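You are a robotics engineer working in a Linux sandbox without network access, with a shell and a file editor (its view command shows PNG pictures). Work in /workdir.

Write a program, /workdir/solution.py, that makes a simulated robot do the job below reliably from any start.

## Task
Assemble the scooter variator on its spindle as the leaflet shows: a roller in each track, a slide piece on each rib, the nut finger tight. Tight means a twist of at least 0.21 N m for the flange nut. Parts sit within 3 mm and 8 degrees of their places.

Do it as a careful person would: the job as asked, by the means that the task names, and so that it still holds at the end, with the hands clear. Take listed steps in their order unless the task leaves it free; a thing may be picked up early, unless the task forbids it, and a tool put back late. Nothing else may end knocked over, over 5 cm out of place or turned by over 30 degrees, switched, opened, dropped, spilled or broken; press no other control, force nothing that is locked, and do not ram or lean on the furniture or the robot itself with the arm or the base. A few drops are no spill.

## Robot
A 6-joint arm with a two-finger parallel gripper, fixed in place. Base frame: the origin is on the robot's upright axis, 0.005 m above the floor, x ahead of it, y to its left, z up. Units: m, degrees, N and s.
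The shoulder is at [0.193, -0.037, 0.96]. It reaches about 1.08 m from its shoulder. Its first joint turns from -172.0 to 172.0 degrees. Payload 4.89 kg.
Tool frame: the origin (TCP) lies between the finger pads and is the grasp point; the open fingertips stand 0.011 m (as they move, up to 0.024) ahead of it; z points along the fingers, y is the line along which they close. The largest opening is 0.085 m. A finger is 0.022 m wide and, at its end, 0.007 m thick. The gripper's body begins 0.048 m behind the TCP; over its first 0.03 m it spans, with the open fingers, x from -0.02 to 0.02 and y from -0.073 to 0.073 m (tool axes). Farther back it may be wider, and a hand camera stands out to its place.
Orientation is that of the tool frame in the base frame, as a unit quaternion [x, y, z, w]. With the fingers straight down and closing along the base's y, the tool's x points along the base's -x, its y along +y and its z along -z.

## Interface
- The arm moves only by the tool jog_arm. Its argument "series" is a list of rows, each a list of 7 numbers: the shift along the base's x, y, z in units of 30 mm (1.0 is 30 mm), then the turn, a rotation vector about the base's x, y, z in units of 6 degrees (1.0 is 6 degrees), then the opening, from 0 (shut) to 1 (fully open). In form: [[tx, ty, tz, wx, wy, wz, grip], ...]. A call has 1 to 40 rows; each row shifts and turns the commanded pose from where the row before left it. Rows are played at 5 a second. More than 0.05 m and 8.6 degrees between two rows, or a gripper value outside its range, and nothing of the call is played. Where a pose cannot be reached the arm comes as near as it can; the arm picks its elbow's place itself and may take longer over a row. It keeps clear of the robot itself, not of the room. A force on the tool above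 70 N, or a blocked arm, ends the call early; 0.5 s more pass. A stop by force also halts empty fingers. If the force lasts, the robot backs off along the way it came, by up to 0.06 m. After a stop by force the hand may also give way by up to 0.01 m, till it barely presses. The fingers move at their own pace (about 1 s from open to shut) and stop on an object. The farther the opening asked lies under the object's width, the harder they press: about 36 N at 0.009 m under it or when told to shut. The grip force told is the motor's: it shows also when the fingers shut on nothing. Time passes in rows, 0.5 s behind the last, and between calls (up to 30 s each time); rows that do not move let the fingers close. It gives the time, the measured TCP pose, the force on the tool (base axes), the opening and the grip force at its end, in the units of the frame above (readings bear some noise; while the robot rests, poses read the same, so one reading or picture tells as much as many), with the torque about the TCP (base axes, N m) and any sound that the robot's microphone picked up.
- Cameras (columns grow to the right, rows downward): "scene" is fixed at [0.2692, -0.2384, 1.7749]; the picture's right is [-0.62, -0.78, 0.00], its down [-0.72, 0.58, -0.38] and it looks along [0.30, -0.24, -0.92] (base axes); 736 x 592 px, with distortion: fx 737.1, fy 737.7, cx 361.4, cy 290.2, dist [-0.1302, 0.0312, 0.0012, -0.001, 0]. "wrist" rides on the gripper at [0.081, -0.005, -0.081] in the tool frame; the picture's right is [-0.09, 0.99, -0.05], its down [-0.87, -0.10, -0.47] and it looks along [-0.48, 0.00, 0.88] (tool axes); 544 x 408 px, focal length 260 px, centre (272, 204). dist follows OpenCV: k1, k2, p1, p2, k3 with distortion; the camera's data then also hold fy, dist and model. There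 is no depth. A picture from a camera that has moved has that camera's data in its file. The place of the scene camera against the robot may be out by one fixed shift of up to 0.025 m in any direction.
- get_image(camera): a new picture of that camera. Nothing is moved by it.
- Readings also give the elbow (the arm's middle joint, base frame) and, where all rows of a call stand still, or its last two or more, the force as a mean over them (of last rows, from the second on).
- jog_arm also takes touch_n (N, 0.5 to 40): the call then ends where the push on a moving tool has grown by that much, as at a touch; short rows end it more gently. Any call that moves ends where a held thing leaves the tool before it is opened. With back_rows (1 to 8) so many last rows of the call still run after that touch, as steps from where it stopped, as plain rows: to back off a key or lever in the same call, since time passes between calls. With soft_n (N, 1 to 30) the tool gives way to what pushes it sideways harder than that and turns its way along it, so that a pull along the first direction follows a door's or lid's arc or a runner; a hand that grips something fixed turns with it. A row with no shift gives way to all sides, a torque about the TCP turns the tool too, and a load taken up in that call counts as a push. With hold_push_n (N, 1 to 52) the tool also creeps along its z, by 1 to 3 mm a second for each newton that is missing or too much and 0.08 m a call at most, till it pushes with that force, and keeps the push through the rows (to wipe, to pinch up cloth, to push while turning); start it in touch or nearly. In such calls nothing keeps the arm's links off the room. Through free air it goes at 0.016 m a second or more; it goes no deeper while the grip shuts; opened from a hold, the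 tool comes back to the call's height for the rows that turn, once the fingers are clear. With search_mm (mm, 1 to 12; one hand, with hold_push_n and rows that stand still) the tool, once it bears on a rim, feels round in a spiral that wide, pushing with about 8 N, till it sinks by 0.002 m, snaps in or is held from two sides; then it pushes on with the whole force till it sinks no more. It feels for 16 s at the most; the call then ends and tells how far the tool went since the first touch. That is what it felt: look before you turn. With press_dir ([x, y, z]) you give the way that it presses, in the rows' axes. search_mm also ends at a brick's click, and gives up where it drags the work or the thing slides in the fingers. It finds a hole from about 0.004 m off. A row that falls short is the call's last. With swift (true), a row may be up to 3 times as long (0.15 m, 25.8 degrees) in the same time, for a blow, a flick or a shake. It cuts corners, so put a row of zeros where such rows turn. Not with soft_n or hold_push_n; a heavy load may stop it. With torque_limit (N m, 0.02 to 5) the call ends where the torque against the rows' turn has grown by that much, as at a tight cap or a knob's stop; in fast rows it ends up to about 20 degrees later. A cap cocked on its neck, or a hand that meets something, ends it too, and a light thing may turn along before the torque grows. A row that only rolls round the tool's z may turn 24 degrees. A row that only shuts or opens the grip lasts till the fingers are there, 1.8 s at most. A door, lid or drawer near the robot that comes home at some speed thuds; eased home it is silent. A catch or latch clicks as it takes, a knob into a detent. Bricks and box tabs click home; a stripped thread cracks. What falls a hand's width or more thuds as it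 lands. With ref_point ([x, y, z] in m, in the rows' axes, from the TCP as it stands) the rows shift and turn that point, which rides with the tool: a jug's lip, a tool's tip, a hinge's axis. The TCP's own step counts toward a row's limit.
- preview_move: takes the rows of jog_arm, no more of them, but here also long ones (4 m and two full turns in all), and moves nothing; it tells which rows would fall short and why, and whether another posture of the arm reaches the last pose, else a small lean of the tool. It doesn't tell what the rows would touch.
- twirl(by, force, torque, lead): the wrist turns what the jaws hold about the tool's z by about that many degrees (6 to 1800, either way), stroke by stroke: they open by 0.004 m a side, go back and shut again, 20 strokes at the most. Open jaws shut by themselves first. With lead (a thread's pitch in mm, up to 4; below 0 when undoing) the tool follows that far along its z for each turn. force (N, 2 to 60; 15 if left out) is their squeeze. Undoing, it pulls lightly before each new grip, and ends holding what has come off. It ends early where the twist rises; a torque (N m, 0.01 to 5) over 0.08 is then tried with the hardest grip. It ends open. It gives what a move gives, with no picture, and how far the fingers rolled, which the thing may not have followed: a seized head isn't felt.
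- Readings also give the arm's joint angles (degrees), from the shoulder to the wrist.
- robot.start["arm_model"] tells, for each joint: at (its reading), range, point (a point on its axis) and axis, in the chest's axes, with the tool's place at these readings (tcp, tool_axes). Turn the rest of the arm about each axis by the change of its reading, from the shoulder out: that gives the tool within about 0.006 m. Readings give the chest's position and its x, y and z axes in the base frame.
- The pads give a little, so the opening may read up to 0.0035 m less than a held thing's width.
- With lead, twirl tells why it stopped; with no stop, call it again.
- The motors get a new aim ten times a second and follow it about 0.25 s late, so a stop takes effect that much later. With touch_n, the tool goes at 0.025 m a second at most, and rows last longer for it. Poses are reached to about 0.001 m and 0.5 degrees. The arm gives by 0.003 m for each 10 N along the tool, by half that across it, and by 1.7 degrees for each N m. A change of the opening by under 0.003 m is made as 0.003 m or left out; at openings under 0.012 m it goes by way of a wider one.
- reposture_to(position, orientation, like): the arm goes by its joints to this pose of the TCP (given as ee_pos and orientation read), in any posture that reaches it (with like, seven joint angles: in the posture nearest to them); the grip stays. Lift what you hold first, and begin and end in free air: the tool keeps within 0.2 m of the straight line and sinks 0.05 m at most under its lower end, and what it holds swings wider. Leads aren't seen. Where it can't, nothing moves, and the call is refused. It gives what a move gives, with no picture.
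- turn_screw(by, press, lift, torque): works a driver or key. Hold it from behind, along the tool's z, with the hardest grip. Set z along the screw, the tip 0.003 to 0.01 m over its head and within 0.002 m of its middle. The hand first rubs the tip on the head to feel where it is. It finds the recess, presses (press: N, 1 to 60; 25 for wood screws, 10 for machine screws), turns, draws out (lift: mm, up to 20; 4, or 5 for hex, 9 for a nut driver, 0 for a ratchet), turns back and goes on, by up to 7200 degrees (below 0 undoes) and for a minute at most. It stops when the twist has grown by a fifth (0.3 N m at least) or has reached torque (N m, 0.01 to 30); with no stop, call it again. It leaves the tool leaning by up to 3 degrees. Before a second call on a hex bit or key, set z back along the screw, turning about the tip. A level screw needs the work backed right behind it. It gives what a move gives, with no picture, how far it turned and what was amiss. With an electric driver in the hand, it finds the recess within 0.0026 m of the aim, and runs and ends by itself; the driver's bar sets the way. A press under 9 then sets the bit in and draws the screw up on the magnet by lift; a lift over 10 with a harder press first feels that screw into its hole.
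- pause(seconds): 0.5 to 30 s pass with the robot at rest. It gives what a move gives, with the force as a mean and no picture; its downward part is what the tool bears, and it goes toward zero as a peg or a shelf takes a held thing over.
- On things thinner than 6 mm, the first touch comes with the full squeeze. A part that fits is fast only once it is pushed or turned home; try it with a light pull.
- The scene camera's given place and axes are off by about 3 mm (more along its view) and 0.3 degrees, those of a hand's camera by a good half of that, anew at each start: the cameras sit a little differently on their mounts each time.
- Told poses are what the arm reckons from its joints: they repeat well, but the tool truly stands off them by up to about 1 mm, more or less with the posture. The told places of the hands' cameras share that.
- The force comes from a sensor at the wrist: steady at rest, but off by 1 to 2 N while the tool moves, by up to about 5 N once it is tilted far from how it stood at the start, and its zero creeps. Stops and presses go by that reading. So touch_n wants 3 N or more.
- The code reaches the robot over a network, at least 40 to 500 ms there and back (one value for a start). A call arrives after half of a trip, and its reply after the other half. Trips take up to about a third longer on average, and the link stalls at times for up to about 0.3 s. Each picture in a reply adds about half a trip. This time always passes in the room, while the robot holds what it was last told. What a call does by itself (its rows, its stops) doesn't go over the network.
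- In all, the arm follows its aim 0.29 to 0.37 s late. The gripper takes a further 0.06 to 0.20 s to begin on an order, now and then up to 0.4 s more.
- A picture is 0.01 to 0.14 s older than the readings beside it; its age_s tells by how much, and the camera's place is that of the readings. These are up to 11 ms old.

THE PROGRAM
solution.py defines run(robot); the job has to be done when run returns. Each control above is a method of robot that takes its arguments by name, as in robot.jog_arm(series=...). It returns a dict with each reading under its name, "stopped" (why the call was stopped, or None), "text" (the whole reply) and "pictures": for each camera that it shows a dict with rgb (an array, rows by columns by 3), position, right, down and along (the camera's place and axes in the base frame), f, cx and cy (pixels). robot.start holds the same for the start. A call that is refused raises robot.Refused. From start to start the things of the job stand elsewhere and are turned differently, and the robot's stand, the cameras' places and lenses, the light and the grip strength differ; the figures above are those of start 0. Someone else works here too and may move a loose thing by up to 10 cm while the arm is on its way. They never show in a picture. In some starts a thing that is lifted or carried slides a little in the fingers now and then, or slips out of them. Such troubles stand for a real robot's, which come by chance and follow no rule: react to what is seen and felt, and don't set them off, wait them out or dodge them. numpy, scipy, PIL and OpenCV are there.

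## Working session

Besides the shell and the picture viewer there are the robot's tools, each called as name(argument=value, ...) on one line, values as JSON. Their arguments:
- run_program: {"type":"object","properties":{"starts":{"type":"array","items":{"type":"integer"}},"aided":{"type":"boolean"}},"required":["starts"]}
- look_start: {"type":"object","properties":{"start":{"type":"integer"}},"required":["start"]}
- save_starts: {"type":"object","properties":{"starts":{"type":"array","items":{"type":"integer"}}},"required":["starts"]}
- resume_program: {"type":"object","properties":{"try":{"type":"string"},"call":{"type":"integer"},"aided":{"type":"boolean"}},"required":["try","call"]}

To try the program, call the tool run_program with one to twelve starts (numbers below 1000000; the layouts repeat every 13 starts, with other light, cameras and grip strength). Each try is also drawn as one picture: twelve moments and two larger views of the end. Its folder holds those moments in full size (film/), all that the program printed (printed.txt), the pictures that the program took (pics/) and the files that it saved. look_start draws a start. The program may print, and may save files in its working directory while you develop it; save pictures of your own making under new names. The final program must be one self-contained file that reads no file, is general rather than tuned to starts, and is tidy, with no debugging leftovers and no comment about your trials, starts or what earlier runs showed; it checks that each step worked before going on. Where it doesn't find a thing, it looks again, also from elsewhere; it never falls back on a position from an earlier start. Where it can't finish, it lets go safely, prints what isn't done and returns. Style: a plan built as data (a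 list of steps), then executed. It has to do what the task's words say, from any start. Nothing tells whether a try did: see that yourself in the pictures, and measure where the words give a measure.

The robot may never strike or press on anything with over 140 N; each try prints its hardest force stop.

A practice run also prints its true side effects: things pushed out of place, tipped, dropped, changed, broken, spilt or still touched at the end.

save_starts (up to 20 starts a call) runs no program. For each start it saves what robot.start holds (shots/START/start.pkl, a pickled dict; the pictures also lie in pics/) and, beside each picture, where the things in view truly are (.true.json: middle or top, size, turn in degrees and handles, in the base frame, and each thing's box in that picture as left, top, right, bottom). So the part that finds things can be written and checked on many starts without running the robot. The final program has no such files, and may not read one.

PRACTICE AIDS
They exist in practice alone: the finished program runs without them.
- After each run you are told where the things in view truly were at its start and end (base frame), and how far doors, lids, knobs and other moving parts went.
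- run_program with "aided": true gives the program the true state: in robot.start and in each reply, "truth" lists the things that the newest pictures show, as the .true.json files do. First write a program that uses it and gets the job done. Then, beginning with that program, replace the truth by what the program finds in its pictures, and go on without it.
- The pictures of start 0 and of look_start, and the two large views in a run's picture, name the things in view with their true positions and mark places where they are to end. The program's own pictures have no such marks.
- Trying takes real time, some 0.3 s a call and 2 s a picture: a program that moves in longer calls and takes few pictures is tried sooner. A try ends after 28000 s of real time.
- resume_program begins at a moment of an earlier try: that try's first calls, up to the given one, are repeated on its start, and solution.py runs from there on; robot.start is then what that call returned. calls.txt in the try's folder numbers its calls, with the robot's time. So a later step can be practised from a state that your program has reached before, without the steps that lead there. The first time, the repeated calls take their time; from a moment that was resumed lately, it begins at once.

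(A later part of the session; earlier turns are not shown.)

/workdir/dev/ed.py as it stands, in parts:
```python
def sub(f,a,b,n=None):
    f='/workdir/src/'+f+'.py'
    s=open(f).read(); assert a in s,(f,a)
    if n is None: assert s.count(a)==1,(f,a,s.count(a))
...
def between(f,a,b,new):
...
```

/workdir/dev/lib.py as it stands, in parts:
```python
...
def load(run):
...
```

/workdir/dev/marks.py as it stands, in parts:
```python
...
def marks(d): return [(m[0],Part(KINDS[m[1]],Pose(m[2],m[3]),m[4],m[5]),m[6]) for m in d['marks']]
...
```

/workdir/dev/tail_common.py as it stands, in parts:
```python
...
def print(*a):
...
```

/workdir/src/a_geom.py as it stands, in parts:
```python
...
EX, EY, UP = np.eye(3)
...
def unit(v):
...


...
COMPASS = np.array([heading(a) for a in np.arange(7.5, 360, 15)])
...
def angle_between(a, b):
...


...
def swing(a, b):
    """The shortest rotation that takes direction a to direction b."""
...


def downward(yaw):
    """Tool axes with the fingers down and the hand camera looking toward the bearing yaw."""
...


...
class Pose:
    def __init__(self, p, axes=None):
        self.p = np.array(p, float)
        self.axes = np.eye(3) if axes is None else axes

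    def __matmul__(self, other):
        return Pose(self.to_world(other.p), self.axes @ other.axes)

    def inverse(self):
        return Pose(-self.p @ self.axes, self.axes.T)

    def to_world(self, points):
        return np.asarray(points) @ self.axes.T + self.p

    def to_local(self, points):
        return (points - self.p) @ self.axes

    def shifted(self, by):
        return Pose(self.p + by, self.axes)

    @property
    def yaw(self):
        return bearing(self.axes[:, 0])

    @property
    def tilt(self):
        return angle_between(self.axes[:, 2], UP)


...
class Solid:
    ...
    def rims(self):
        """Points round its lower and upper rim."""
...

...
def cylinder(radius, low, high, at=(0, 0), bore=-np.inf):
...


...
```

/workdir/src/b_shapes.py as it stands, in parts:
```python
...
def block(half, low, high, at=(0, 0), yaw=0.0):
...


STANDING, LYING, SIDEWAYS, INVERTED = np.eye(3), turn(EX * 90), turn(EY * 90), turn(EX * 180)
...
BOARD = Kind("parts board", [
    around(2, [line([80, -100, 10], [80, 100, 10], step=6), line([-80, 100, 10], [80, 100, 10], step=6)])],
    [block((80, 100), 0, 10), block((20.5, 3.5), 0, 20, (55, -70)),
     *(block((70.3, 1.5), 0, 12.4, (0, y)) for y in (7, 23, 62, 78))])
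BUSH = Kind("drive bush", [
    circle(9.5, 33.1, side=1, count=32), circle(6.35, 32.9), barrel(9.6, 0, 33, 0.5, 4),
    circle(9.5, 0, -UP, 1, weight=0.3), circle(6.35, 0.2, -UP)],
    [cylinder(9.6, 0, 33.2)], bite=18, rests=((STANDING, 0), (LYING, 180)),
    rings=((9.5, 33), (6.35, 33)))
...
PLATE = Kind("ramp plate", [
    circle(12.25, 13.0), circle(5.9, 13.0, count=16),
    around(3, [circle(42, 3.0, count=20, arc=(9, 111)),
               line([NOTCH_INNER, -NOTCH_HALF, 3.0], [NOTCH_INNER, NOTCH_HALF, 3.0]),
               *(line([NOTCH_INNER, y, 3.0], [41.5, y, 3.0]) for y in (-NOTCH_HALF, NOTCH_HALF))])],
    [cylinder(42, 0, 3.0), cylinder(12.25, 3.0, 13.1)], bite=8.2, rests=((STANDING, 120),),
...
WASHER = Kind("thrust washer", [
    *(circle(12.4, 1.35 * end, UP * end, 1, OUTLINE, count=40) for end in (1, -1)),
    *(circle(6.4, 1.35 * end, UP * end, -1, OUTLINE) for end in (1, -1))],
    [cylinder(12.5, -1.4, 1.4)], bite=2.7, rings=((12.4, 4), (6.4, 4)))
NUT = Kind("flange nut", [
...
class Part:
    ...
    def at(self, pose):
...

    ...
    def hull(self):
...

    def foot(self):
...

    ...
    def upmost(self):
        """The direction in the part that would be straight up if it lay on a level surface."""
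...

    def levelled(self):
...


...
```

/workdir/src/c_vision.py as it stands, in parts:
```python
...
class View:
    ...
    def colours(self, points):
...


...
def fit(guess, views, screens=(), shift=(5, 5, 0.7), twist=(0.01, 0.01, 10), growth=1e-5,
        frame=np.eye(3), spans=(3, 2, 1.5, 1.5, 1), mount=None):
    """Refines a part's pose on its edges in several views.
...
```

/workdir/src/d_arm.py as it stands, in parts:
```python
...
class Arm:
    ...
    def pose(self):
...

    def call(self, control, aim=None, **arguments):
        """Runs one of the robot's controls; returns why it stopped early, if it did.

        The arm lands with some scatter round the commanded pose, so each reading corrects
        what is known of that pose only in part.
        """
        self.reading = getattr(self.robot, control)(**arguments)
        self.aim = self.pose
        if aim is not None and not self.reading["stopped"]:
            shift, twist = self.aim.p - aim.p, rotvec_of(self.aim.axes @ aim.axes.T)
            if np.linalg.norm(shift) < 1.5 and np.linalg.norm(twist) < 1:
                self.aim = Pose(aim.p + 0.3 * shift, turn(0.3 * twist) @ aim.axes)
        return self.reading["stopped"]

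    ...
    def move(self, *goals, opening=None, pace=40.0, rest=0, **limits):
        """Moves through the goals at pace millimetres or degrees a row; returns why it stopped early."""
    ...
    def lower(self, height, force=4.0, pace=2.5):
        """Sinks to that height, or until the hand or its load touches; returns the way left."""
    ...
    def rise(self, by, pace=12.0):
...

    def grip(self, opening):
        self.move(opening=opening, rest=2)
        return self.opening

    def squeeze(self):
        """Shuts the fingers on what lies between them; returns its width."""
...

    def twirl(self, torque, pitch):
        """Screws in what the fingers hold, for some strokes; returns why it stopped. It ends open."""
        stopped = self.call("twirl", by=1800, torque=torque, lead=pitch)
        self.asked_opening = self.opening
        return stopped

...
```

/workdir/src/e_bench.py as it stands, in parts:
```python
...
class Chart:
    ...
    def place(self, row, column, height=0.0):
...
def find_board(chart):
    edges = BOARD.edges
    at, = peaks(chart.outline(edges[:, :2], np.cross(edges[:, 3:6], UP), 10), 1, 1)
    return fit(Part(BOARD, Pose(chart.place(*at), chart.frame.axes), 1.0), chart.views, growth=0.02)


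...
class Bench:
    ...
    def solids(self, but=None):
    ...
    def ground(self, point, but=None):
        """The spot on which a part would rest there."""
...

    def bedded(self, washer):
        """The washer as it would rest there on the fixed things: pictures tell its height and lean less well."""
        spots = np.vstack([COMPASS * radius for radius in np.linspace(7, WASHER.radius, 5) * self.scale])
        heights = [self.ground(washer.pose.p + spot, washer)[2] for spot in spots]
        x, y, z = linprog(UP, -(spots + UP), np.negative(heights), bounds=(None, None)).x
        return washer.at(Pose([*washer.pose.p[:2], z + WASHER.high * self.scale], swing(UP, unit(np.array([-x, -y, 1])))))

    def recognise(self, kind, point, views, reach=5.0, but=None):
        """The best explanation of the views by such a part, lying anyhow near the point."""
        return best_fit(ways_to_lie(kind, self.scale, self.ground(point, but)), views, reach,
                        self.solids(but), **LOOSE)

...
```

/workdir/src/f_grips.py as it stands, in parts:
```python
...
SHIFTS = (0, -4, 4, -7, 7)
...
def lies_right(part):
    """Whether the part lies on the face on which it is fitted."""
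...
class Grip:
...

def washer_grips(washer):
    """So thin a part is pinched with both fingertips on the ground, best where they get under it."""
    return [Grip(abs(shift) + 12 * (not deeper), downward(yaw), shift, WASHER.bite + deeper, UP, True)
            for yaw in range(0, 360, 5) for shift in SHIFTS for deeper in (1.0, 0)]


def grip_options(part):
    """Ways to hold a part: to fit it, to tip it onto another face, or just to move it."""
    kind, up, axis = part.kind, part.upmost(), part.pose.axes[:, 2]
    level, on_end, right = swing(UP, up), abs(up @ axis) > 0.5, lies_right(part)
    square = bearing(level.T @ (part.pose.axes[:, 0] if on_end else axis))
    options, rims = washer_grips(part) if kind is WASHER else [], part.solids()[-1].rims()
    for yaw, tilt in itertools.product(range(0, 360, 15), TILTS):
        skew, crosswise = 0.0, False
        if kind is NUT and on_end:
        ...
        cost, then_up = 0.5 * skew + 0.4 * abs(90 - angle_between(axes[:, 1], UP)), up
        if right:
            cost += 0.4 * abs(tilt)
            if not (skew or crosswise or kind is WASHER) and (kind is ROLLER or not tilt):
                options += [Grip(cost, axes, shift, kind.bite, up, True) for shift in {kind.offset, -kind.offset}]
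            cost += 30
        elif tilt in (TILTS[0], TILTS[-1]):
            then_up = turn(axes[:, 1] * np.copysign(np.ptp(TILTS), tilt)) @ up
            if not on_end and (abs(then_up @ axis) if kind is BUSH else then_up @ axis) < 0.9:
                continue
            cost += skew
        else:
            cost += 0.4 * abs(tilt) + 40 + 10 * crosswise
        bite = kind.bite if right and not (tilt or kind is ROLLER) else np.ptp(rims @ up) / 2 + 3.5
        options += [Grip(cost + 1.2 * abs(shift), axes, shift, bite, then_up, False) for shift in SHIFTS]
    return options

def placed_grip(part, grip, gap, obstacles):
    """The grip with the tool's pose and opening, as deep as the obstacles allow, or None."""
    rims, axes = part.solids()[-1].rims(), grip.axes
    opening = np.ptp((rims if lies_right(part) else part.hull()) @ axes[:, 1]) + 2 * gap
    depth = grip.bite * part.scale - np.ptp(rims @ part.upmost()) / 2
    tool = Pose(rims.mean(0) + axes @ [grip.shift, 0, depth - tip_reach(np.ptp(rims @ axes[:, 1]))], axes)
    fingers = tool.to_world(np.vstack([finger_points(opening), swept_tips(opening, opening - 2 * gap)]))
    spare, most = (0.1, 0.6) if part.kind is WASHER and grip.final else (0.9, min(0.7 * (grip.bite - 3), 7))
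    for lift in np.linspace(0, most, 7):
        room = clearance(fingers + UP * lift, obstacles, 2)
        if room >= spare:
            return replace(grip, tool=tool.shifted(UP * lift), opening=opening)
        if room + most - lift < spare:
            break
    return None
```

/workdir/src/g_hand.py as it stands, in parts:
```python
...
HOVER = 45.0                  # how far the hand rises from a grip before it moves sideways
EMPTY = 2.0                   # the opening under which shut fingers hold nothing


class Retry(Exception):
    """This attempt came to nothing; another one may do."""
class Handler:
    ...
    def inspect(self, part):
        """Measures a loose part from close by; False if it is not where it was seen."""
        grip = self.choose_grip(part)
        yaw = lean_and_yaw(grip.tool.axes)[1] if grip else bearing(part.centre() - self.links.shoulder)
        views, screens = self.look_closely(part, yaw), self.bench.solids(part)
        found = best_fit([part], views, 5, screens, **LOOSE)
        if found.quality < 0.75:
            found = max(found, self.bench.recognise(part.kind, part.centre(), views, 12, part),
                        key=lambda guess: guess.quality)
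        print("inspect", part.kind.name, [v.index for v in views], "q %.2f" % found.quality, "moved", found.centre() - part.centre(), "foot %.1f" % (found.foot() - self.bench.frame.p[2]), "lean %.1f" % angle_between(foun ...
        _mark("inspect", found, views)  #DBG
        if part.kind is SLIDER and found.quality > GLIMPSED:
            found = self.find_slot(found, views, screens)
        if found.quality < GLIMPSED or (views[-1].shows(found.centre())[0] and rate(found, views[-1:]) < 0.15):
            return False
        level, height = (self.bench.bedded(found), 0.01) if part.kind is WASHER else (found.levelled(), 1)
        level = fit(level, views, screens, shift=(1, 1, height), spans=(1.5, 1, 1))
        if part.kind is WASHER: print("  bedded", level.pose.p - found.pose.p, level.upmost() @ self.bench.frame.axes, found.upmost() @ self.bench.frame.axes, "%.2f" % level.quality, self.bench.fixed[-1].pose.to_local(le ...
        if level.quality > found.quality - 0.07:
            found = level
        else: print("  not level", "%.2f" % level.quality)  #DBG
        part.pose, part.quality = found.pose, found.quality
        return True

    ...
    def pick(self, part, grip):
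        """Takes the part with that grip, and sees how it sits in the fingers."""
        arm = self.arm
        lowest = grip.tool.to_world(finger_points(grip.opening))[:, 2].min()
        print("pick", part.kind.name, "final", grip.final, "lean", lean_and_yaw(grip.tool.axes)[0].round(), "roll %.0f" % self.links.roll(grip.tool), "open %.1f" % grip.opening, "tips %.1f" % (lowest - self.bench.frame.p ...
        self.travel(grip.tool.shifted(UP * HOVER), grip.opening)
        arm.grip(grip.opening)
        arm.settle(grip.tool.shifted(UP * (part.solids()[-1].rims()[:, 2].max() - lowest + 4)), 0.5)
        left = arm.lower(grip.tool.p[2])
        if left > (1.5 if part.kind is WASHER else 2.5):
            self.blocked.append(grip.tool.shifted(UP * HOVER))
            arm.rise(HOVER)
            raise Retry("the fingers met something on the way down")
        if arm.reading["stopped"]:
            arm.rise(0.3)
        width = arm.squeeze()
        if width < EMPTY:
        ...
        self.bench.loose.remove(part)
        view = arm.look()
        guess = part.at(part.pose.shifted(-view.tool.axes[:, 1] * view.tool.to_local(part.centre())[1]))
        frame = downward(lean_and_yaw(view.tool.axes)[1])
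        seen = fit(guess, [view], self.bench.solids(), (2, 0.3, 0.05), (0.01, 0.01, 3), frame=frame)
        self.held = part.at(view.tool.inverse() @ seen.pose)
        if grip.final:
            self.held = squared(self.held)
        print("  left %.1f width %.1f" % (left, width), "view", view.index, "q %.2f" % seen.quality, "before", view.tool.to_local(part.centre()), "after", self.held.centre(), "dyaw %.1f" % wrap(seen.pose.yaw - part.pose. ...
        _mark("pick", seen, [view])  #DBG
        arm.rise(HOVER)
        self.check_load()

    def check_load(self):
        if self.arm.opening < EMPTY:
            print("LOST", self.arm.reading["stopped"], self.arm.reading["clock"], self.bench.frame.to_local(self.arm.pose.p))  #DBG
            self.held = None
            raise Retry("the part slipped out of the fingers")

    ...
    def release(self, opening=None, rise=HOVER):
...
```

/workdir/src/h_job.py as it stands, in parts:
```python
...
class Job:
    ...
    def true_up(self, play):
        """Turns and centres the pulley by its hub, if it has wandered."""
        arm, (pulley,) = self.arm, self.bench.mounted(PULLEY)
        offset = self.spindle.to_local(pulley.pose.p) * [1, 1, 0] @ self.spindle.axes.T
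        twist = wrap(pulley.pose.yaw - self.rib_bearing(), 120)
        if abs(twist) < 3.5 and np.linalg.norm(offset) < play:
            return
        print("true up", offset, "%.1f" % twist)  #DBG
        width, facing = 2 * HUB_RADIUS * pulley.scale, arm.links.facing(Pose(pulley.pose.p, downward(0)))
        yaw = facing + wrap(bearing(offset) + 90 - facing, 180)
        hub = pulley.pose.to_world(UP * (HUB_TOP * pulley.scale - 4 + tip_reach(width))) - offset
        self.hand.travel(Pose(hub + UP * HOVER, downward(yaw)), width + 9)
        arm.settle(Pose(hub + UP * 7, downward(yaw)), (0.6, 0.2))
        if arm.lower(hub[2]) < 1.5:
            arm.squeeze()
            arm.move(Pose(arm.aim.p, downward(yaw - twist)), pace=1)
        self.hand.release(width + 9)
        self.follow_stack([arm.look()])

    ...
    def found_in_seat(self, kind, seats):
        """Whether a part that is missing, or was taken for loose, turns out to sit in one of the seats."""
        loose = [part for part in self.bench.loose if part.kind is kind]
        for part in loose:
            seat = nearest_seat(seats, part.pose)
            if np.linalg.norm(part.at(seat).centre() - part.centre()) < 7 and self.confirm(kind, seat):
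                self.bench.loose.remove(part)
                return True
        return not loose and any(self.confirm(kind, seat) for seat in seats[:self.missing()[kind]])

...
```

```bash
cd /workdir && cat dev/tail_washer.py && cat dev/st.sh && cat dev/ed.py && cat dev/lib.py && cat dev/marks.py && ls dev runs | head -120
```

```text
def _after_survey(job):
    arm, hand, bench = job.arm, job.hand, job.bench
    z0 = bench.frame.p[2]; print('board top %.2f' % (bench.fixed[1].pose.p[2] + 10 * bench.fixed[1].scale - z0))
    for n, (push, under) in enumerate(((6, 25), (6, 4), (12, 25), (0, 25), (6, 25)) + ((6, 25), (3, 25), (12, 25), (0, 25), (6, 4), (0, 4)) * 2):
        part = next(p for p in bench.loose if p.kind is WASHER)
        if not hand.inspect(part):
            job.look_again(); continue
        grip = hand.choose_grip(part)
        hand.travel(grip.tool.shifted(UP * HOVER), grip.opening); arm.grip(grip.opening)
        arm.settle(grip.tool.shifted(UP * 6), 0.5)
        f0 = arm.reading['ft_force'][2]
        left = arm.lower(grip.tool.p[2] - 5, 3, 1) - 5
        z = arm.pose.p[2] - grip.tool.p[2]
        if push:
            arm.move(rest=5, hold_push_n=push); z = arm.pose.p[2] - grip.tool.p[2]
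        f2 = arm.reading['ft_force'][2]
        arm.move(opening=max(0, 25 * part.scale - under), rest=5, **(dict(hold_push_n=push) if push else {}))
        w = arm.opening; f3 = arm.reading['ft_force'][2]; gf = arm.reading['grasp_force']; z3 = arm.pose.p[2] - grip.tool.p[2]
        v = arm.look()
        arm.rise(10); w2 = arm.opening
        print('EXP push', push, 'under', under, 'bite %.1f shift %d touch %.1f z %.1f %.1f' % (grip.bite, grip.shift, left, z, z3), 'F %.1f %.1f' % (f2 - f0, f3 - f0), 'w %.1f %.1f gf %.0f' % (w, w2, gf), v.index)
        _mark('pick', part, [v])
        if n == 4 and w2 > 23:
            hand.held = part.at(v.tool.inverse() @ part.pose); bench.loose.remove(part); arm.rise(35); hand.set_down(); continue
        arm.lower(arm.aim.p[2] - 9); hand.release(grip.opening)
    raise Failed('done')
#!/bin/bash
# st.sh RUN : one-line summaries
for r in /workdir/runs/$1_start*; do echo "== $(basename $r): OK $(grep -c 'confirm OK' $r/log.txt) $(grep 'confirm OK' $r/log.txt | tail -1 | sed 's/.* t /t /') $(tail -1 $r/log.txt)"; grep -E "BAD|again|Stopped|LOST|SLID|STOP|NOTE|set down|search|Error|tight way|not level|proof|nudge" $r/log.txt | cut -c1-${W:-150} | head -${N:-14}; done
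def sub(f,a,b,n=None):
    f='/workdir/src/'+f+'.py'
    s=open(f).read(); assert a in s,(f,a)
    if n is None: assert s.count(a)==1,(f,a,s.count(a))
    open(f,'w').write(s.replace(a,b))
def between(f,a,b,new):
    f='/workdir/src/'+f+'.py'
    s=open(f).read(); i=s.index(a); j=s.index(b,i+1) if b else len(s)
    open(f,'w').write(s[:i]+new+s[j:])
import glob,sys,os,pickle,json,time
sys.path.insert(0,'/workdir')
exec(compile(''.join(open(f).read() for f in sorted(glob.glob('/workdir/src/*.py'))),'solution','exec'))
from dev.mont import mont
from dev.cam import start,truth
np.set_printoptions(suppress=True,linewidth=160,precision=2)
def overlay(parts,view,size=300,screens=(),margin=10,gamma=0.8,text=''):
    if not isinstance(parts,list): parts=[parts]
    u=view.project(parts[0].hull()); c=(u.min(0)+u.max(0))/2; h=max(np.ptp(u,axis=0))/2+margin; z=size/2/h
    im=cv2.warpAffine(np.ascontiguousarray(view.rgb[...,::-1]),np.array([[z,0,(h-c[0])*z],[0,z,(h-c[1])*z]]),(size,size),flags=cv2.INTER_CUBIC)
    im=(255*(im/255)**gamma).astype(np.uint8)
    for p in parts:
        for q in (visible_edges(p,view,screens)[1]-c+h)*z: cv2.circle(im,(int(round(q[0])),int(round(q[1]))),1 if size>=250 else 0,(0,0,255),-1)
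    cv2.putText(im,text,(3,14),0,0.45,(0,255,255),1)
    return im
def load(run):
    d=pickle.load(open(f'/workdir/runs/{run}/views.pkl','rb'))
    mount=Pose(*(d.get('mount') or d['views'][-1]['mount'])); vs=[]
    for x in d['views']:
        rgb=cv2.imdecode(x['rgb'],1); p,a=x['told']
        v=View(dict(rgb=rgb,f=x['f'],cx=272,cy=204,position=p/1000,right=a[:,0],down=a[:,1],along=a[:,2]),Pose(*x['tool']),mount,x['opening'])
        v.truth=x['truth']; v.clock=x['clock']; v.opening=x['opening']; v.index=len(vs); vs.append(v)
    d['views']=vs; d['mount']=mount
    if 'base' in d: d['base']=Part(BASE,Pose(*d['base'][:2]),d['base'][2])
    return d
SURVEYS={s:('007' if s in (3,8) else '008')+f'_start{s}' for s in range(13)}
from lib import *
KINDS={k.name:k for k in (BUSH,PULLEY,ROLLER,PLATE,SLIDER,WASHER,NUT,BASE)}
def marks(d): return [(m[0],Part(KINDS[m[1]],Pose(m[2],m[3]),m[4],m[5]),m[6]) for m in d['marks']]
if __name__=='__main__':
    ims=[]; Z=int(os.environ.get('Z',260))
    for a in sys.argv[1:]:
        if 'start' in a: d=load(a); continue
        a=a.split('-')
        for i in range(int(a[0]),int(a[-1])+1):
            ms=[m for m in marks(d) if i in m[2]]
            if ms:
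                tag,p,_=ms[0]; ims.append(overlay(p,d['views'][i],Z,margin=8 if p.kind.large else int(os.environ.get("M",30)),text=f'{i} {tag} {p.quality:.2f}'))
            else: ims.append(cv2.putText(cv2.resize(d['views'][i].rgb[...,::-1],(Z,Z*3//4)),str(i),(3,14),0,0.45,(0,255,255),1))
    mont(ims,min(5,len(ims)),'v/a.png')
dev:
ba0.py
ba1.py
ba2.py
base0.py
cam.py
crop.py
ed.py
lib.py
m1.py
m2.py
m3.py
m4.py
marks.py
meas.py
mont.py
s_pulley.py
s_washer.py
shape.py
st.sh
t1.py
t_board.py
t_detect.py
t_finger.py
t_grips.py
t_scene.py
t_stack.py
t_stock.py
t_tilt.py
tail_aside.py
tail_common.py
tail_exp.py
tail_survey.py
tail_touch.py
tail_washer.py

runs:
003_start9
004_start3
005_start3
006_start3
007_start3
007_start8
008_start0
008_start1
008_start10
008_start11
008_start12
008_start2
008_start4
008_start5
008_start6
008_start7
008_start9
009_start1
010_start1
011_start1
011_start3
012_start1
012_start3
013_start11
013_start12
013_start2
013_start4
013_start8
013_start9
014_start12
014_start2
014_start4
014_start5
014_start8
014_start9
015_start12
015_start3
015_start8
016_start12
016_start3
016_start8
```

View /workdir/start0/pics/000_scene.png

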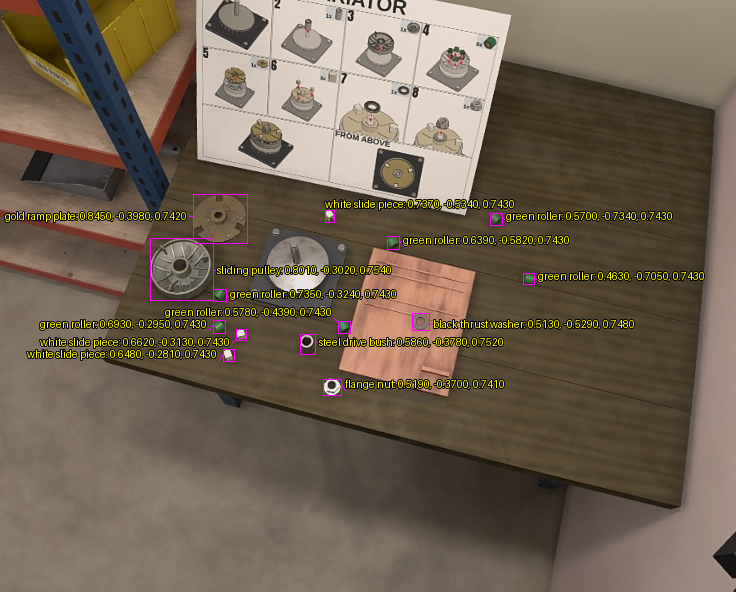

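```bash
cd /workdir && for r in 016_start3 016_start8 016_start12; do echo == $r; grep -E "EXP|bedded|board top" runs/$r/log.txt | head -13 | cut -c1-170; done; cat dev/s_washer.py | head -40; cat dev/t_board.py
```

```text
== 016_start3
board top 9.72
  bedded [ 0.01  0.03 -1.08] [ 0.12 -0.02  0.99] [0.14 0.02 0.99] 0.60 [65.85  6.55 12.84]
EXP push 6 under 25 bite 3.7 shift 4 touch -1.5 z -1.6 -0.7 F 5.9 4.9 w 25.5 25.5 gf 58 12
  bedded [ 0.02  0.   -1.02] [ 0.12 -0.01  0.99] [0.15 0.02 0.99] 0.59 [65.89  6.68 12.84]
EXP push 6 under 4 bite 3.7 shift 4 touch -1.4 z -1.5 -0.7 F 5.9 6.4 w 25.5 25.5 gf 21 15
  bedded [ 0.07 -0.01 -0.85] [ 0.12 -0.    0.99] [0.13 0.   0.99] 0.62 [65.75  6.81 12.84]
EXP push 12 under 25 bite 3.7 shift 4 touch -0.4 z -0.5 0.4 F 11.0 12.9 w 25.2 25.2 gf 54 18
  bedded [ 0.06  0.03 -0.75] [ 0.12 -0.01  0.99] [0.14 0.01 0.99] 0.66 [65.53  6.65 12.84]
EXP push 0 under 25 bite 3.7 shift 4 touch -1.0 z -1.0 -0.3 F 0.7 2.8 w 25.2 25.2 gf 57 21
  bedded [ 0.06  0.01 -0.73] [ 0.12 -0.01  0.99] [0.15 0.   0.99] 0.67 [65.3   6.43 12.84]
EXP push 6 under 25 bite 3.7 shift 4 touch -0.5 z -0.6 0.3 F 4.8 6.5 w 25.2 25.2 gf 58 24
  bedded [-0.06 -0.05  0.04] [-0.  0.  1.] [0.01 0.01 1.  ] 0.58 [-30.77 154.74   1.7 ]
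EXP push 6 under 25 bite 2.7 shift 0 touch -0.2 z -0.3 0.8 F 6.9 6.1 w 24.9 24.9 gf 57 29
== 016_start8
board top 9.85
  bedded [-0.04  0.02 -0.62] [ 0.   -0.14  0.99] [ 0.03 -0.12  0.99] 0.69 [-38.28   0.78  13.06]
EXP push 6 under 25 bite 3.7 shift 7 touch -0.2 z -0.3 0.6 F 6.2 6.1 w 23.4 23.4 gf 31 12
  bedded [-0.03  0.05 -0.52] [ 0.   -0.14  0.99] [-0.   -0.12  0.99] 0.72 [-38.21   1.13  13.07]
EXP push 6 under 4 bite 2.7 shift 0 touch 1.1 z 0.9 -1.1 F 6.4 7.7 w 24.1 24.1 gf 17 15
  bedded [-0.05  0.03 -0.08] [ 0.02 -0.14  0.99] [ 0.04 -0.18  0.98] 0.68 [-37.95   0.88  13.06]
EXP push 12 under 25 bite 2.7 shift 0 touch 1.3 z 0.6 9.4 F 12.5 14.6 w 7.7 4.9 gf 31 18
== 016_start12
board top 9.20
  bedded [ 0.05  0.14 -1.5 ] [ 0.   -0.15  0.99] [-0.   -0.15  0.99] 0.56 [-36.5   57.6   13.33]
EXP push 6 under 25 bite 3.7 shift 0 touch 1.1 z 1.0 1.9 F 4.8 5.7 w 25.2 0.0 gf 80 12
  bedded [-0.07 -0.07  0.66] [0. 0. 1.] [-0.02  0.03  1.  ] 0.61 [112.13  56.07   2.22]
EXP push 12 under 25 bite 2.7 shift 0 touch -0.1 z -0.2 0.5 F 12.7 10.4 w 24.8 24.8 gf 72 23
  bedded [ 0.02 -0.01  0.27] [-0.  0.  1.] [0.02 0.04 1.  ] 0.62 [112.05  56.22   2.22]
EXP push 0 under 25 bite 2.7 shift 0 touch -0.2 z -0.2 0.6 F 0.7 2.4 w 24.4 24.4 gf 80 26
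  bedded [-0.03 -0.01  0.44] [0. 0. 1.] [0.   0.02 1.  ] 0.63 [112.01  56.1    2.22]
EXP push 6 under 25 bite 2.7 shift 0 touch -0.4 z -0.4 0.6 F 6.4 6.9 w 24.4 24.4 gf 80 29
  bedded [0.01 0.01 0.04] [0. 0. 1.] [0.01 0.02 1.  ] 0.72 [119.76   5.15   2.22]
EXP push 6 under 25 bite 2.7 shift 0 touch -0.3 z -0.3 0.5 F 6.3 5.9 w 24.4 24.4 gf 75 32
  bedded [-0.05  0.03 -0.11] [0. 0. 1.] [0.01 0.02 1.  ] 0.69 [119.64   4.18   2.22]
EXP push 3 under 25 bite 2.7 shift 0 touch -0.0 z -0.0 0.5 F 2.1 2.4 w 24.4 24.4 gf 80 35
from shape import *
def model(p): return [circle(p.R,p.t,UP,1,OUTLINE,count=40),circle(p.R,-p.t,-UP,1,OUTLINE,count=40),circle(p.r,p.t,UP,-1,OUTLINE),circle(p.r,-p.t,-UP,-1,OUTLINE)]
G=[]
for r in ('009_start1','012_start1','012_start3'):
    d=load(r); G+=[[p if p.pose.tilt>7 else p.levelled(),[d['views'][i] for i in ix],[]] for tag,p,ix in marks(d) if p.kind is WASHER and tag in('inspect','hold')]
par=refine(WASHER,model,dict(R=12.4,r=6.4,t=1.5),G,spans=(1.5,1,1,1),zslack=1)
for g in G: f=fit(*g,**LOOSE); print('%.1f %.1f q%.2f'%(g[0].pose.tilt,f.pose.tilt,f.quality),end=' | ')
def model(p): return [circle(p.r,p.h,UP,1,OUTLINE),circle(p.r,-p.h,-UP,1,OUTLINE),barrel(p.R,-5.6,5.6,step=1.3)]
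G=groups_of(ROLLER,['012_start1','012_start3']); refine(ROLLER,model,dict(r=7.35,h=6.1,R=7.55),G,spans=(1.5,1,1))
from lib import *
ims=[]
for s in (3,1,0,7):
    d=load(SURVEYS[s]); b=Bench(d['base'],d['views']); bd=b.fixed[1]
    print(s,b.scale,bd.scale,bd.quality,b.frame.to_local(bd.pose.p),wrap(bd.pose.yaw-b.frame.yaw))
    x,y=np.meshgrid(np.arange(-85,85,0.4),np.arange(105,-105,-0.4))
    P=bd.pose.to_world(np.dstack([x,y,x*0+12.5])*bd.scale)
    best=np.zeros(x.shape); out=np.zeros(x.shape+(3,),np.uint8)
    for v in d['views']:
        px=v.project(P); w=unit(v.camera.p-P)[...,2]*sample(v.free,px,cv2.INTER_NEAREST)
        m=w>best; out[m]=sample(v.rgb,px,cv2.INTER_CUBIC)[m]; best=np.maximum(best,w)
    out=np.ascontiguousarray(out[...,::-1])
    for t in range(-100,101,20): cv2.putText(out,str(t),(0,int((105-t)/.4)+3),0,0.3,(0,255,255),1)
    ims.append(out)
mont(ims,4,'/workdir/v/a.png')
```

```bash
cd /workdir && M=40 Z=300 python dev/marks.py 016_start8 10-14 016_start12 10-14 && cat dev/crop.py && cat dev/t_grips.py dev/t_stock.py
```

```text
from lib import *
# crop.py RUN x0 y0 x1 y1 zoom idx...
d=load(sys.argv[1]); x0,y0,x1,y1,z=map(int,sys.argv[2:7]); ims=[]
for i in map(int,sys.argv[7:]):
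    im=cv2.resize(d['views'][i].rgb[y0:y1,x0:x1,::-1],None,fx=z,fy=z,interpolation=cv2.INTER_CUBIC); im=(255*(im/255)**0.65).astype(np.uint8)
    ims.append(cv2.putText(im,str(i),(3,14),0,0.5,(0,255,255),1))
mont(ims,max(1,min(len(ims),1700//ims[0].shape[1])),'/workdir/v/a.png')
from lib import *
W=Counter(s.arguments[0] for s in PLAN if s.arguments)
class R: pass
for s in map(int,sys.argv[1:]):
    d=load(SURVEYS[s]); t=time.time()
    b=Bench(d['base'],d['views']); b.take_stock(d['views'],W); t1=time.time()
    r=R(); r.start=start(s); job=Job(r,W); job.bench=b; job.spindle=b.frame; h=job.hand=Handler(job.arm,b)
    out=[]
    for step in PLAN[2:-1]:
        step.kind,step.seats=step.arguments[:2]
        seats=step.seats(job); p=job.choose(step.kind,seats)
        if p is None: out.append(('missing',step.kind.name)); b.fitted.append(Part(step.kind,seats[0],b.scale)); continue
        p.pose=(b.bedded(p) if p.kind is WASHER else p.levelled()).pose
        g=h.choose_grip(p,seats)
        lean=g and round(np.linalg.norm(lean_and_yaw(g.tool.axes)[0]))
        if not g or not g.final or lean>5 or p.kind is WASHER: out.append((p.kind.name[-6:],b.frame.to_local(p.centre()).round().astype(int).tolist(),'tilt',round(p.pose.tilt),'F' if g and g.final else '-',lean,g and g.tool.to_local(p.centre()).round().astype(int).tolist()))
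        seat=h.aims(p.at(g.tool.inverse()@p.pose),seats)[0] if g and g.final else seats[0]
        b.loose.remove(p); b.fitted.append(p.at(seat))
    print(s,round(t1-t,1),round(time.time()-t1,1),str(out).replace("'",''))
from lib import *
NAMES={'steel drive bush':BUSH,'sliding pulley':PULLEY,'green roller':ROLLER,'gold ramp plate':PLATE,'white slide piece':SLIDER,'black thrust washer':WASHER,'flange nut':NUT}
W=Counter(s.arguments[0] for s in PLAN if s.arguments)
for a in sys.argv[1:]:
    run=SURVEYS[int(a)] if a.isdigit() else a
    d=load(run); views=d['views'][:10]; t=time.time()
    b=Bench(d['base'],views)
    tr=truth(int(run.split('start')[1]))
    for n in (10,6):
        b.take_stock(views[:n],W)
        bad=[p for p in b.loose if min([apart(p.centre(),np.array(x['centre'])*1000) for x in tr if NAMES.get(x['name']) is p.kind]+[99])>5]
        print(run,n,len(b.loose),'minq %.2f'%min(p.quality for p in b.loose),[(p.kind.name[-6:],b.frame.to_local(p.centre()).round().astype(int).tolist(),round(float(p.quality),2)) for p in bad])
```

View /workdir/v/a.png

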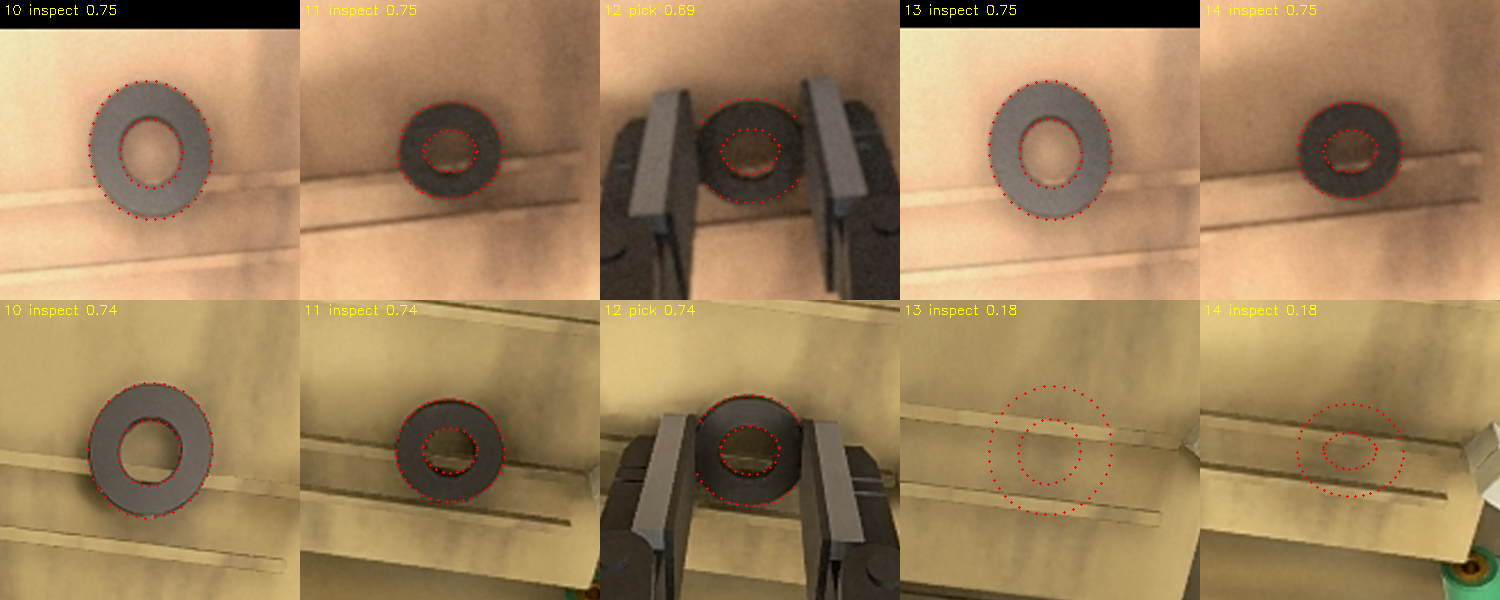

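```bash
cd /workdir && grep -B3 -E "^LOST" runs/01[2-4]*/log.txt | grep -E "LOST|pick|STOP" | cut -c1-190; grep -E "SLID" runs/01[2-4]*/log.txt | cut -c1-170; echo; python - <<'E'
import re,glob,collections
D=collections.defaultdict(list)
for f in glob.glob('/workdir/runs/01[34]*/log.txt'):
    k=None
    for l in open(f):
        m=re.match(r'pick (.*) final (\w+)',l)
        if m: k=m.groups()
        m=re.match(r'  left (\S+) width (\S+) view \d+ q (\S+)',l)
        if m: D[k].append(tuple(map(float,m.groups())))
import numpy as np
for k,v in sorted(D.items()):
    v=np.array(v); print(k,len(v),'width',v[:,1].min(),v[:,1].max(),'q',np.sort(v[:,2])[:4],v[:,2].max())
E
```

```text
runs/012_start1/log.txt-pick roller final True lean [0. 0. 0.] roll 66 open 20.1 tips 9.6
runs/012_start1/log.txt:LOST stopped in row 5: the held thing left the tool; the commanded pose is now the measured one 172.8 [290.08  60.35  77.21]
runs/012_start3/log.txt-pick thrust washer final True lean [10. -0.  0.] roll -68 open 33.8 tips 11.5
runs/012_start3/log.txt:LOST stopped in row 4: the held thing left the tool; the commanded pose is now the measured one 727.0 [248.62 -28.07  63.83]
runs/013_start11/log.txt:LOST stopped in row 11: the held thing left the tool; the commanded pose is now the measured one 276.8 [118.   -74.12 123.73]
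runs/014_start5/log.txt-pick ramp plate final False lean [  4. -20.   0.] roll -5 open 32.4 tips 1.7
runs/014_start5/log.txt-   STOP stopped in row 5: the held thing left the tool; the commanded pose is now the measured one 417.7
runs/014_start5/log.txt:LOST None 421.0 [ -58.14 -142.35   73.94]
runs/014_start8/log.txt-pick ramp plate final True lean [ 0. -0.  0.] roll 6 open 32.0 tips 5.7
runs/014_start8/log.txt-   STOP stopped in row 5: the held thing left the tool; the commanded pose is now the measured one 480.5
runs/014_start8/log.txt:LOST stopped in row 5: the held thing left the tool; the commanded pose is now the measured one 480.5 [120.45 116.83  70.36]
runs/012_start1/log.txt:  in hand 57 [-0.76  0.    2.7 ] [-0.   -0.04 -0.66] q 0.27 0.70 px 1.8 open 11.9 SLID
runs/014_start12/log.txt:  in hand 55 [-0.57  0.01  2.08] [ 0.   -0.71  0.34] q 0.18 0.76 px 1.6 open 12.8 SLID
runs/014_start12/log.txt:  in hand 82 [-0.02  0.02  2.18] [-0.   -2.08 -0.21] q 0.13 0.77 px 2.5 open 9.6 SLID
runs/014_start8/log.txt:  in hand 83 [ 0.07 -0.03  6.73] [ 0.    0.22 -0.1 ] q 0.08 0.74 px 8.1 open 23.4 SLID
runs/014_start8/log.txt:  in hand 109 [-0.18  0.01  2.39] [ 0.   2.6 -0. ] q 0.12 0.54 px 2.6 open 9.1 SLID
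runs/014_start9/log.txt:  in hand 45 [-1.06  0.07  3.5 ] [-0.   -0.3   0.64] q 0.39 0.75 px 1.7 open 12.8 SLID

('drive bush', 'True') 12 width 17.8 19.6 q [0.53 0.53 0.55 0.56] 0.67
('flange nut', 'False') 1 width 17.8 17.8 q [0.7] 0.7
('flange nut', 'True') 3 width 17.8 18.4 q [0.76 0.86 0.87] 0.87
('ramp plate', 'False') 3 width 23.4 23.9 q [0.8  0.8  0.85] 0.85
('ramp plate', 'True') 12 width 23.4 25.2 q [0.8  0.82 0.83 0.83] 0.85
('roller', 'False') 9 width 12.8 17.2 q [0.29 0.57 0.65 0.68] 0.78
('roller', 'True') 57 width 11.9 13.2 q [0.   0.56 0.57 0.61] 0.82
('slide piece', 'False') 4 width 9.1 14.8 q [0.29 0.64 0.65 0.66] 0.66
('slide piece', 'True') 9 width 9.1 9.7 q [0.37 0.43 0.5  0.55] 0.7
('sliding pulley', 'True') 12 width 25.2 26.9 q [0.66 0.69 0.71 0.77] 0.85
('thrust washer', 'True') 3 width 9.5 24.4 q [0.12 0.68 0.8 ] 0.8
```

```bash
cd /workdir && cat > dev/t_washer_col.py <<'E'
from marks import *
for run in sorted(os.listdir('/workdir/runs')):
    if run[:3] not in sys.argv[1:]: continue
    d=load(run)
    for tag,p,ix in marks(d):
        if tag=='confirm' and p.kind in (WASHER,PLATE):
            top=d['base'].pose.p*[1,1,0]+UP*p.hull()[:,2].max(); out=[]
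            for i in ix:
                v=d['views'][i]
                a=np.median(v.colours(top+COMPASS*9.5*p.scale),0); b=np.median(v.colours(top+COMPASS*24*p.scale-UP*11),0)
                out.append((a.astype(int).tolist(),b.astype(int).tolist(),round(float(np.log((a[0]+5)/(a[2]+5))-np.log((b[0]+5)/(b[2]+5))),2)))
            print(run,p.kind.name[-6:],'%.2f'%p.quality,out)
E
cd dev && python t_washer_col.py 012 013 014
```

```text
012_start1  plate 0.84 [([132, 116, 75], [142, 126, 87], 0.06), ([113, 102, 65], [203, 187, 120], 0.01)]
012_start1 washer 0.76 [([59, 56, 46], [122, 109, 75], -0.23), ([62, 59, 50], [153, 138, 94], -0.27)]
012_start3  plate 0.78 [([95, 84, 55], [95, 84, 56], 0.02), ([55, 49, 29], [67, 60, 39], 0.07)]
014_start12  plate 0.85 [([99, 79, 42], [113, 89, 52], 0.05), ([92, 76, 44], [172, 147, 95], 0.12)]
014_start12 washer 0.75 [([60, 54, 46], [135, 109, 66], -0.42), ([65, 57, 49], [158, 137, 84], -0.36)]
014_start5  plate 0.84 [([105, 89, 58], [128, 110, 73], 0.02), ([98, 88, 54], [145, 129, 92], 0.12)]
014_start5 washer 0.79 [([58, 52, 41], [122, 103, 68], -0.22), ([40, 36, 28], [112, 99, 69], -0.17), ([44, 39, 29], [115, 98, 63], -0.2)]
014_start8  plate 0.72 [([155, 145, 118], [153, 132, 92], -0.23), ([202, 179, 131], [82, 70, 52], -0.0)]
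014_start8 washer 0.62 [([93, 78, 50], [94, 81, 54], 0.05), ([139, 123, 85], [68, 57, 41], 0.01)]
```

```bash
cd /workdir/dev && python - <<'E'
from ed import *
sub('b_shapes','block((70.3, 1.5), 0, 12.4, (0, y))','block((71, 2.2), 0, 12.5, (0, y))')
sub('b_shapes','''    [cylinder(12.5, -1.4, 1.4)], bite=2.7, rings=((12.4, 4), (6.4, 4)))''',
'''    [cylinder(12.5, -1.4, 1.4)], bite=2.7, rests=((STANDING, 0), (LYING, 180)),
    rings=((12.4, 4), (6.4, 4)))''')
sub('e_bench','''    return fit(Part(BOARD, Pose(chart.place(*at), chart.frame.axes), 1.0), chart.views, growth=0.02)''',
'''    return fit(Part(BOARD, Pose(chart.place(*at), chart.frame.axes), 1.0), chart.views,
               shift=(5, 5, 0.01), growth=0.02)''')
between('f_grips','def washer_grips','def grip_options','''def washer_grips(washer):
    """So thin a part is pinched with both fingertips on the ground, best beside what it leans on."""
    whole = WASHER.bite + (washer.levelled().foot() - washer.foot()) / washer.scale
    return [Grip(abs(shift) + cost, downward(yaw), shift, bite, UP, True)
            for yaw in range(0, 360, 5) for shift in (*SHIFTS, -9, 9)
            for bite, cost in ((whole, 0), (WASHER.bite, 12))]


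''')
sub('f_grips','''(abs(then_up @ axis) if kind is BUSH else then_up @ axis) < 0.9''','''(abs(then_up @ axis) if kind in (BUSH, WASHER) else then_up @ axis) < 0.9''')
sub('f_grips','''(0.1, 0.6) if part.kind is WASHER''','''(0.05, 1.2) if part.kind is WASHER''')
between('g_hand','        level, height = (self.bench.bedded','        part.pose, part.quality = found.pose','''        if part.kind is WASHER and lies_right(found):
            found.pose = self.bench.bedded(found, part).pose
        else:
            level = fit(found.levelled(), views, screens, shift=(1, 1, 1), spans=(1.5, 1, 1))
            if level.quality > found.quality - 0.07:
                found = level
            else: print("  not level", "%.2f" % level.quality)  #DBG
''')
between('e_bench','    def bedded','    def recognise','''    def bedded(self, washer):
        """The washer as it would rest there; pictures tell its height and lean less well."""
        spots = np.vstack([COMPASS * radius for radius in np.linspace(7, WASHER.radius, 5) * self.scale])
        heights = [self.ground(washer.pose.p + spot)[2] for spot in spots]
        x, y, z = linprog(UP, -(spots + UP), np.negative(heights), bounds=(None, None)).x
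        pose = Pose([*washer.pose.p[:2], z + WASHER.high * self.scale], swing(UP, unit(np.array([-x, -y, 1]))))
        print("  bedded", pose.p - washer.pose.p, "%.1f" % angle_between(pose.axes[:, 2], washer.upmost()), self.fixed[-1].pose.to_local(pose.p) / self.fixed[-1].scale)  #DBG
        plausible = abs(pose.p[2] - washer.pose.p[2]) < 2.5 and angle_between(pose.axes[:, 2], washer.upmost()) < 7
        return washer.at(pose) if plausible else washer

''')
sub('g_hand','self.bench.bedded(found, part).pose','self.bench.bedded(found).pose')
between('g_hand','        left = arm.lower(grip.tool.p[2])','        self.bench.loose.remove(part)','''        width = np.ptp(part.solids()[-1].rims() @ grip.tool.axes[:, 1])
        if part.kind is WASHER and grip.final:
            left = arm.lower(grip.tool.p[2] - 5, force=3, pace=1) - 5
            part.pose = part.pose.shifted(UP * np.clip(left, -1, 1))
        else:
            left = arm.lower(grip.tool.p[2])
            if arm.reading["stopped"]:
                arm.rise(0.3)
        if left > 2.2:
            self.blocked.append(grip.tool.shifted(UP * HOVER))
            arm.rise(HOVER)
            raise Retry("the fingers met something on the way down")
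        # A hard squeeze would flip the thin washer out from under the pads.
        arm.grip(max(width - 4.5, 0) if part.kind is WASHER else 0)
        if not arm.holds or (grip.final and abs(arm.opening - width) > 4):
            print("  width %.1f for %.1f, left %.1f" % (arm.opening, width, left))  #DBG
            self.release(grip.opening)
            raise Retry("the fingers did not close on the part as planned")
''')
sub('g_hand','''"  left %.1f width %.1f" % (left, width)''','''"  left %.1f width %.1f" % (left, arm.opening)''')
sub('g_hand','''        if self.arm.opening < EMPTY:''','''        if not self.arm.holds:''')
sub('g_hand','''EMPTY = 2.0                   # the opening under which shut fingers hold nothing
''','')
sub('d_arm','''    def call(self, control''','''    @property
    def holds(self):
        """Whether something keeps the fingers from closing as far as they were asked to."""
        return self.opening > self.asked_opening + 1.8

    def call(self, control''')
between('d_arm','    def grip(self, opening):','    def twirl','''    def grip(self, opening):
        self.move(opening=opening, rest=2)

''')
sub('h_job','arm.squeeze()','arm.grip(0)',2)
E
cd /workdir && grep -n "squeeze()\|EMPTY\|\.grip(" src/*.py; grep -h "twirl\|proof" runs/014_start5/log.txt runs/014_start12/log.txt | cut -c1-260
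```

```text
src/g_hand.py:173:        arm.grip(grip.opening)
src/g_hand.py:188:        arm.grip(max(width - 4.5, 0) if part.kind is WASHER else 0)
src/g_hand.py:229:        self.arm.grip(opening or self.arm.opening + 7)
src/h_job.py:224:            arm.grip(0)
src/h_job.py:339:        arm.grip(0)
src/h_job.py:343:        arm.grip(opening)
  twirl [-0.03  0.17  3.54] None 1050.0 roll -155
  twirl [0.37 0.67 0.44] None 900.0 roll -154
  twirl [-0.53 -0.03  0.34] the twist at the wrist rose to the torque asked for 37.0 roll 46
  proof stopped in row 6: the torque grew by the amount asked; the commanded pose is now the measured one -0.04 [-0.19, -0.24, -0.02] turned -0.6 open 18.1
  twirl [-0.27  0.42  5.79] None 1050.0 roll -148
  twirl [-1.17 -0.18  2.29] None 900.0 roll -148
  twirl [-0.37  0.12  0.69] the twist at the wrist rose to the torque asked for 562.0 roll -9
  proof stopped in row 10: the torque grew by the amount asked; the commanded pose is now the measured one -0.05 [-0.13, -0.11, -0.08] turned -1.5 open 18.8
```

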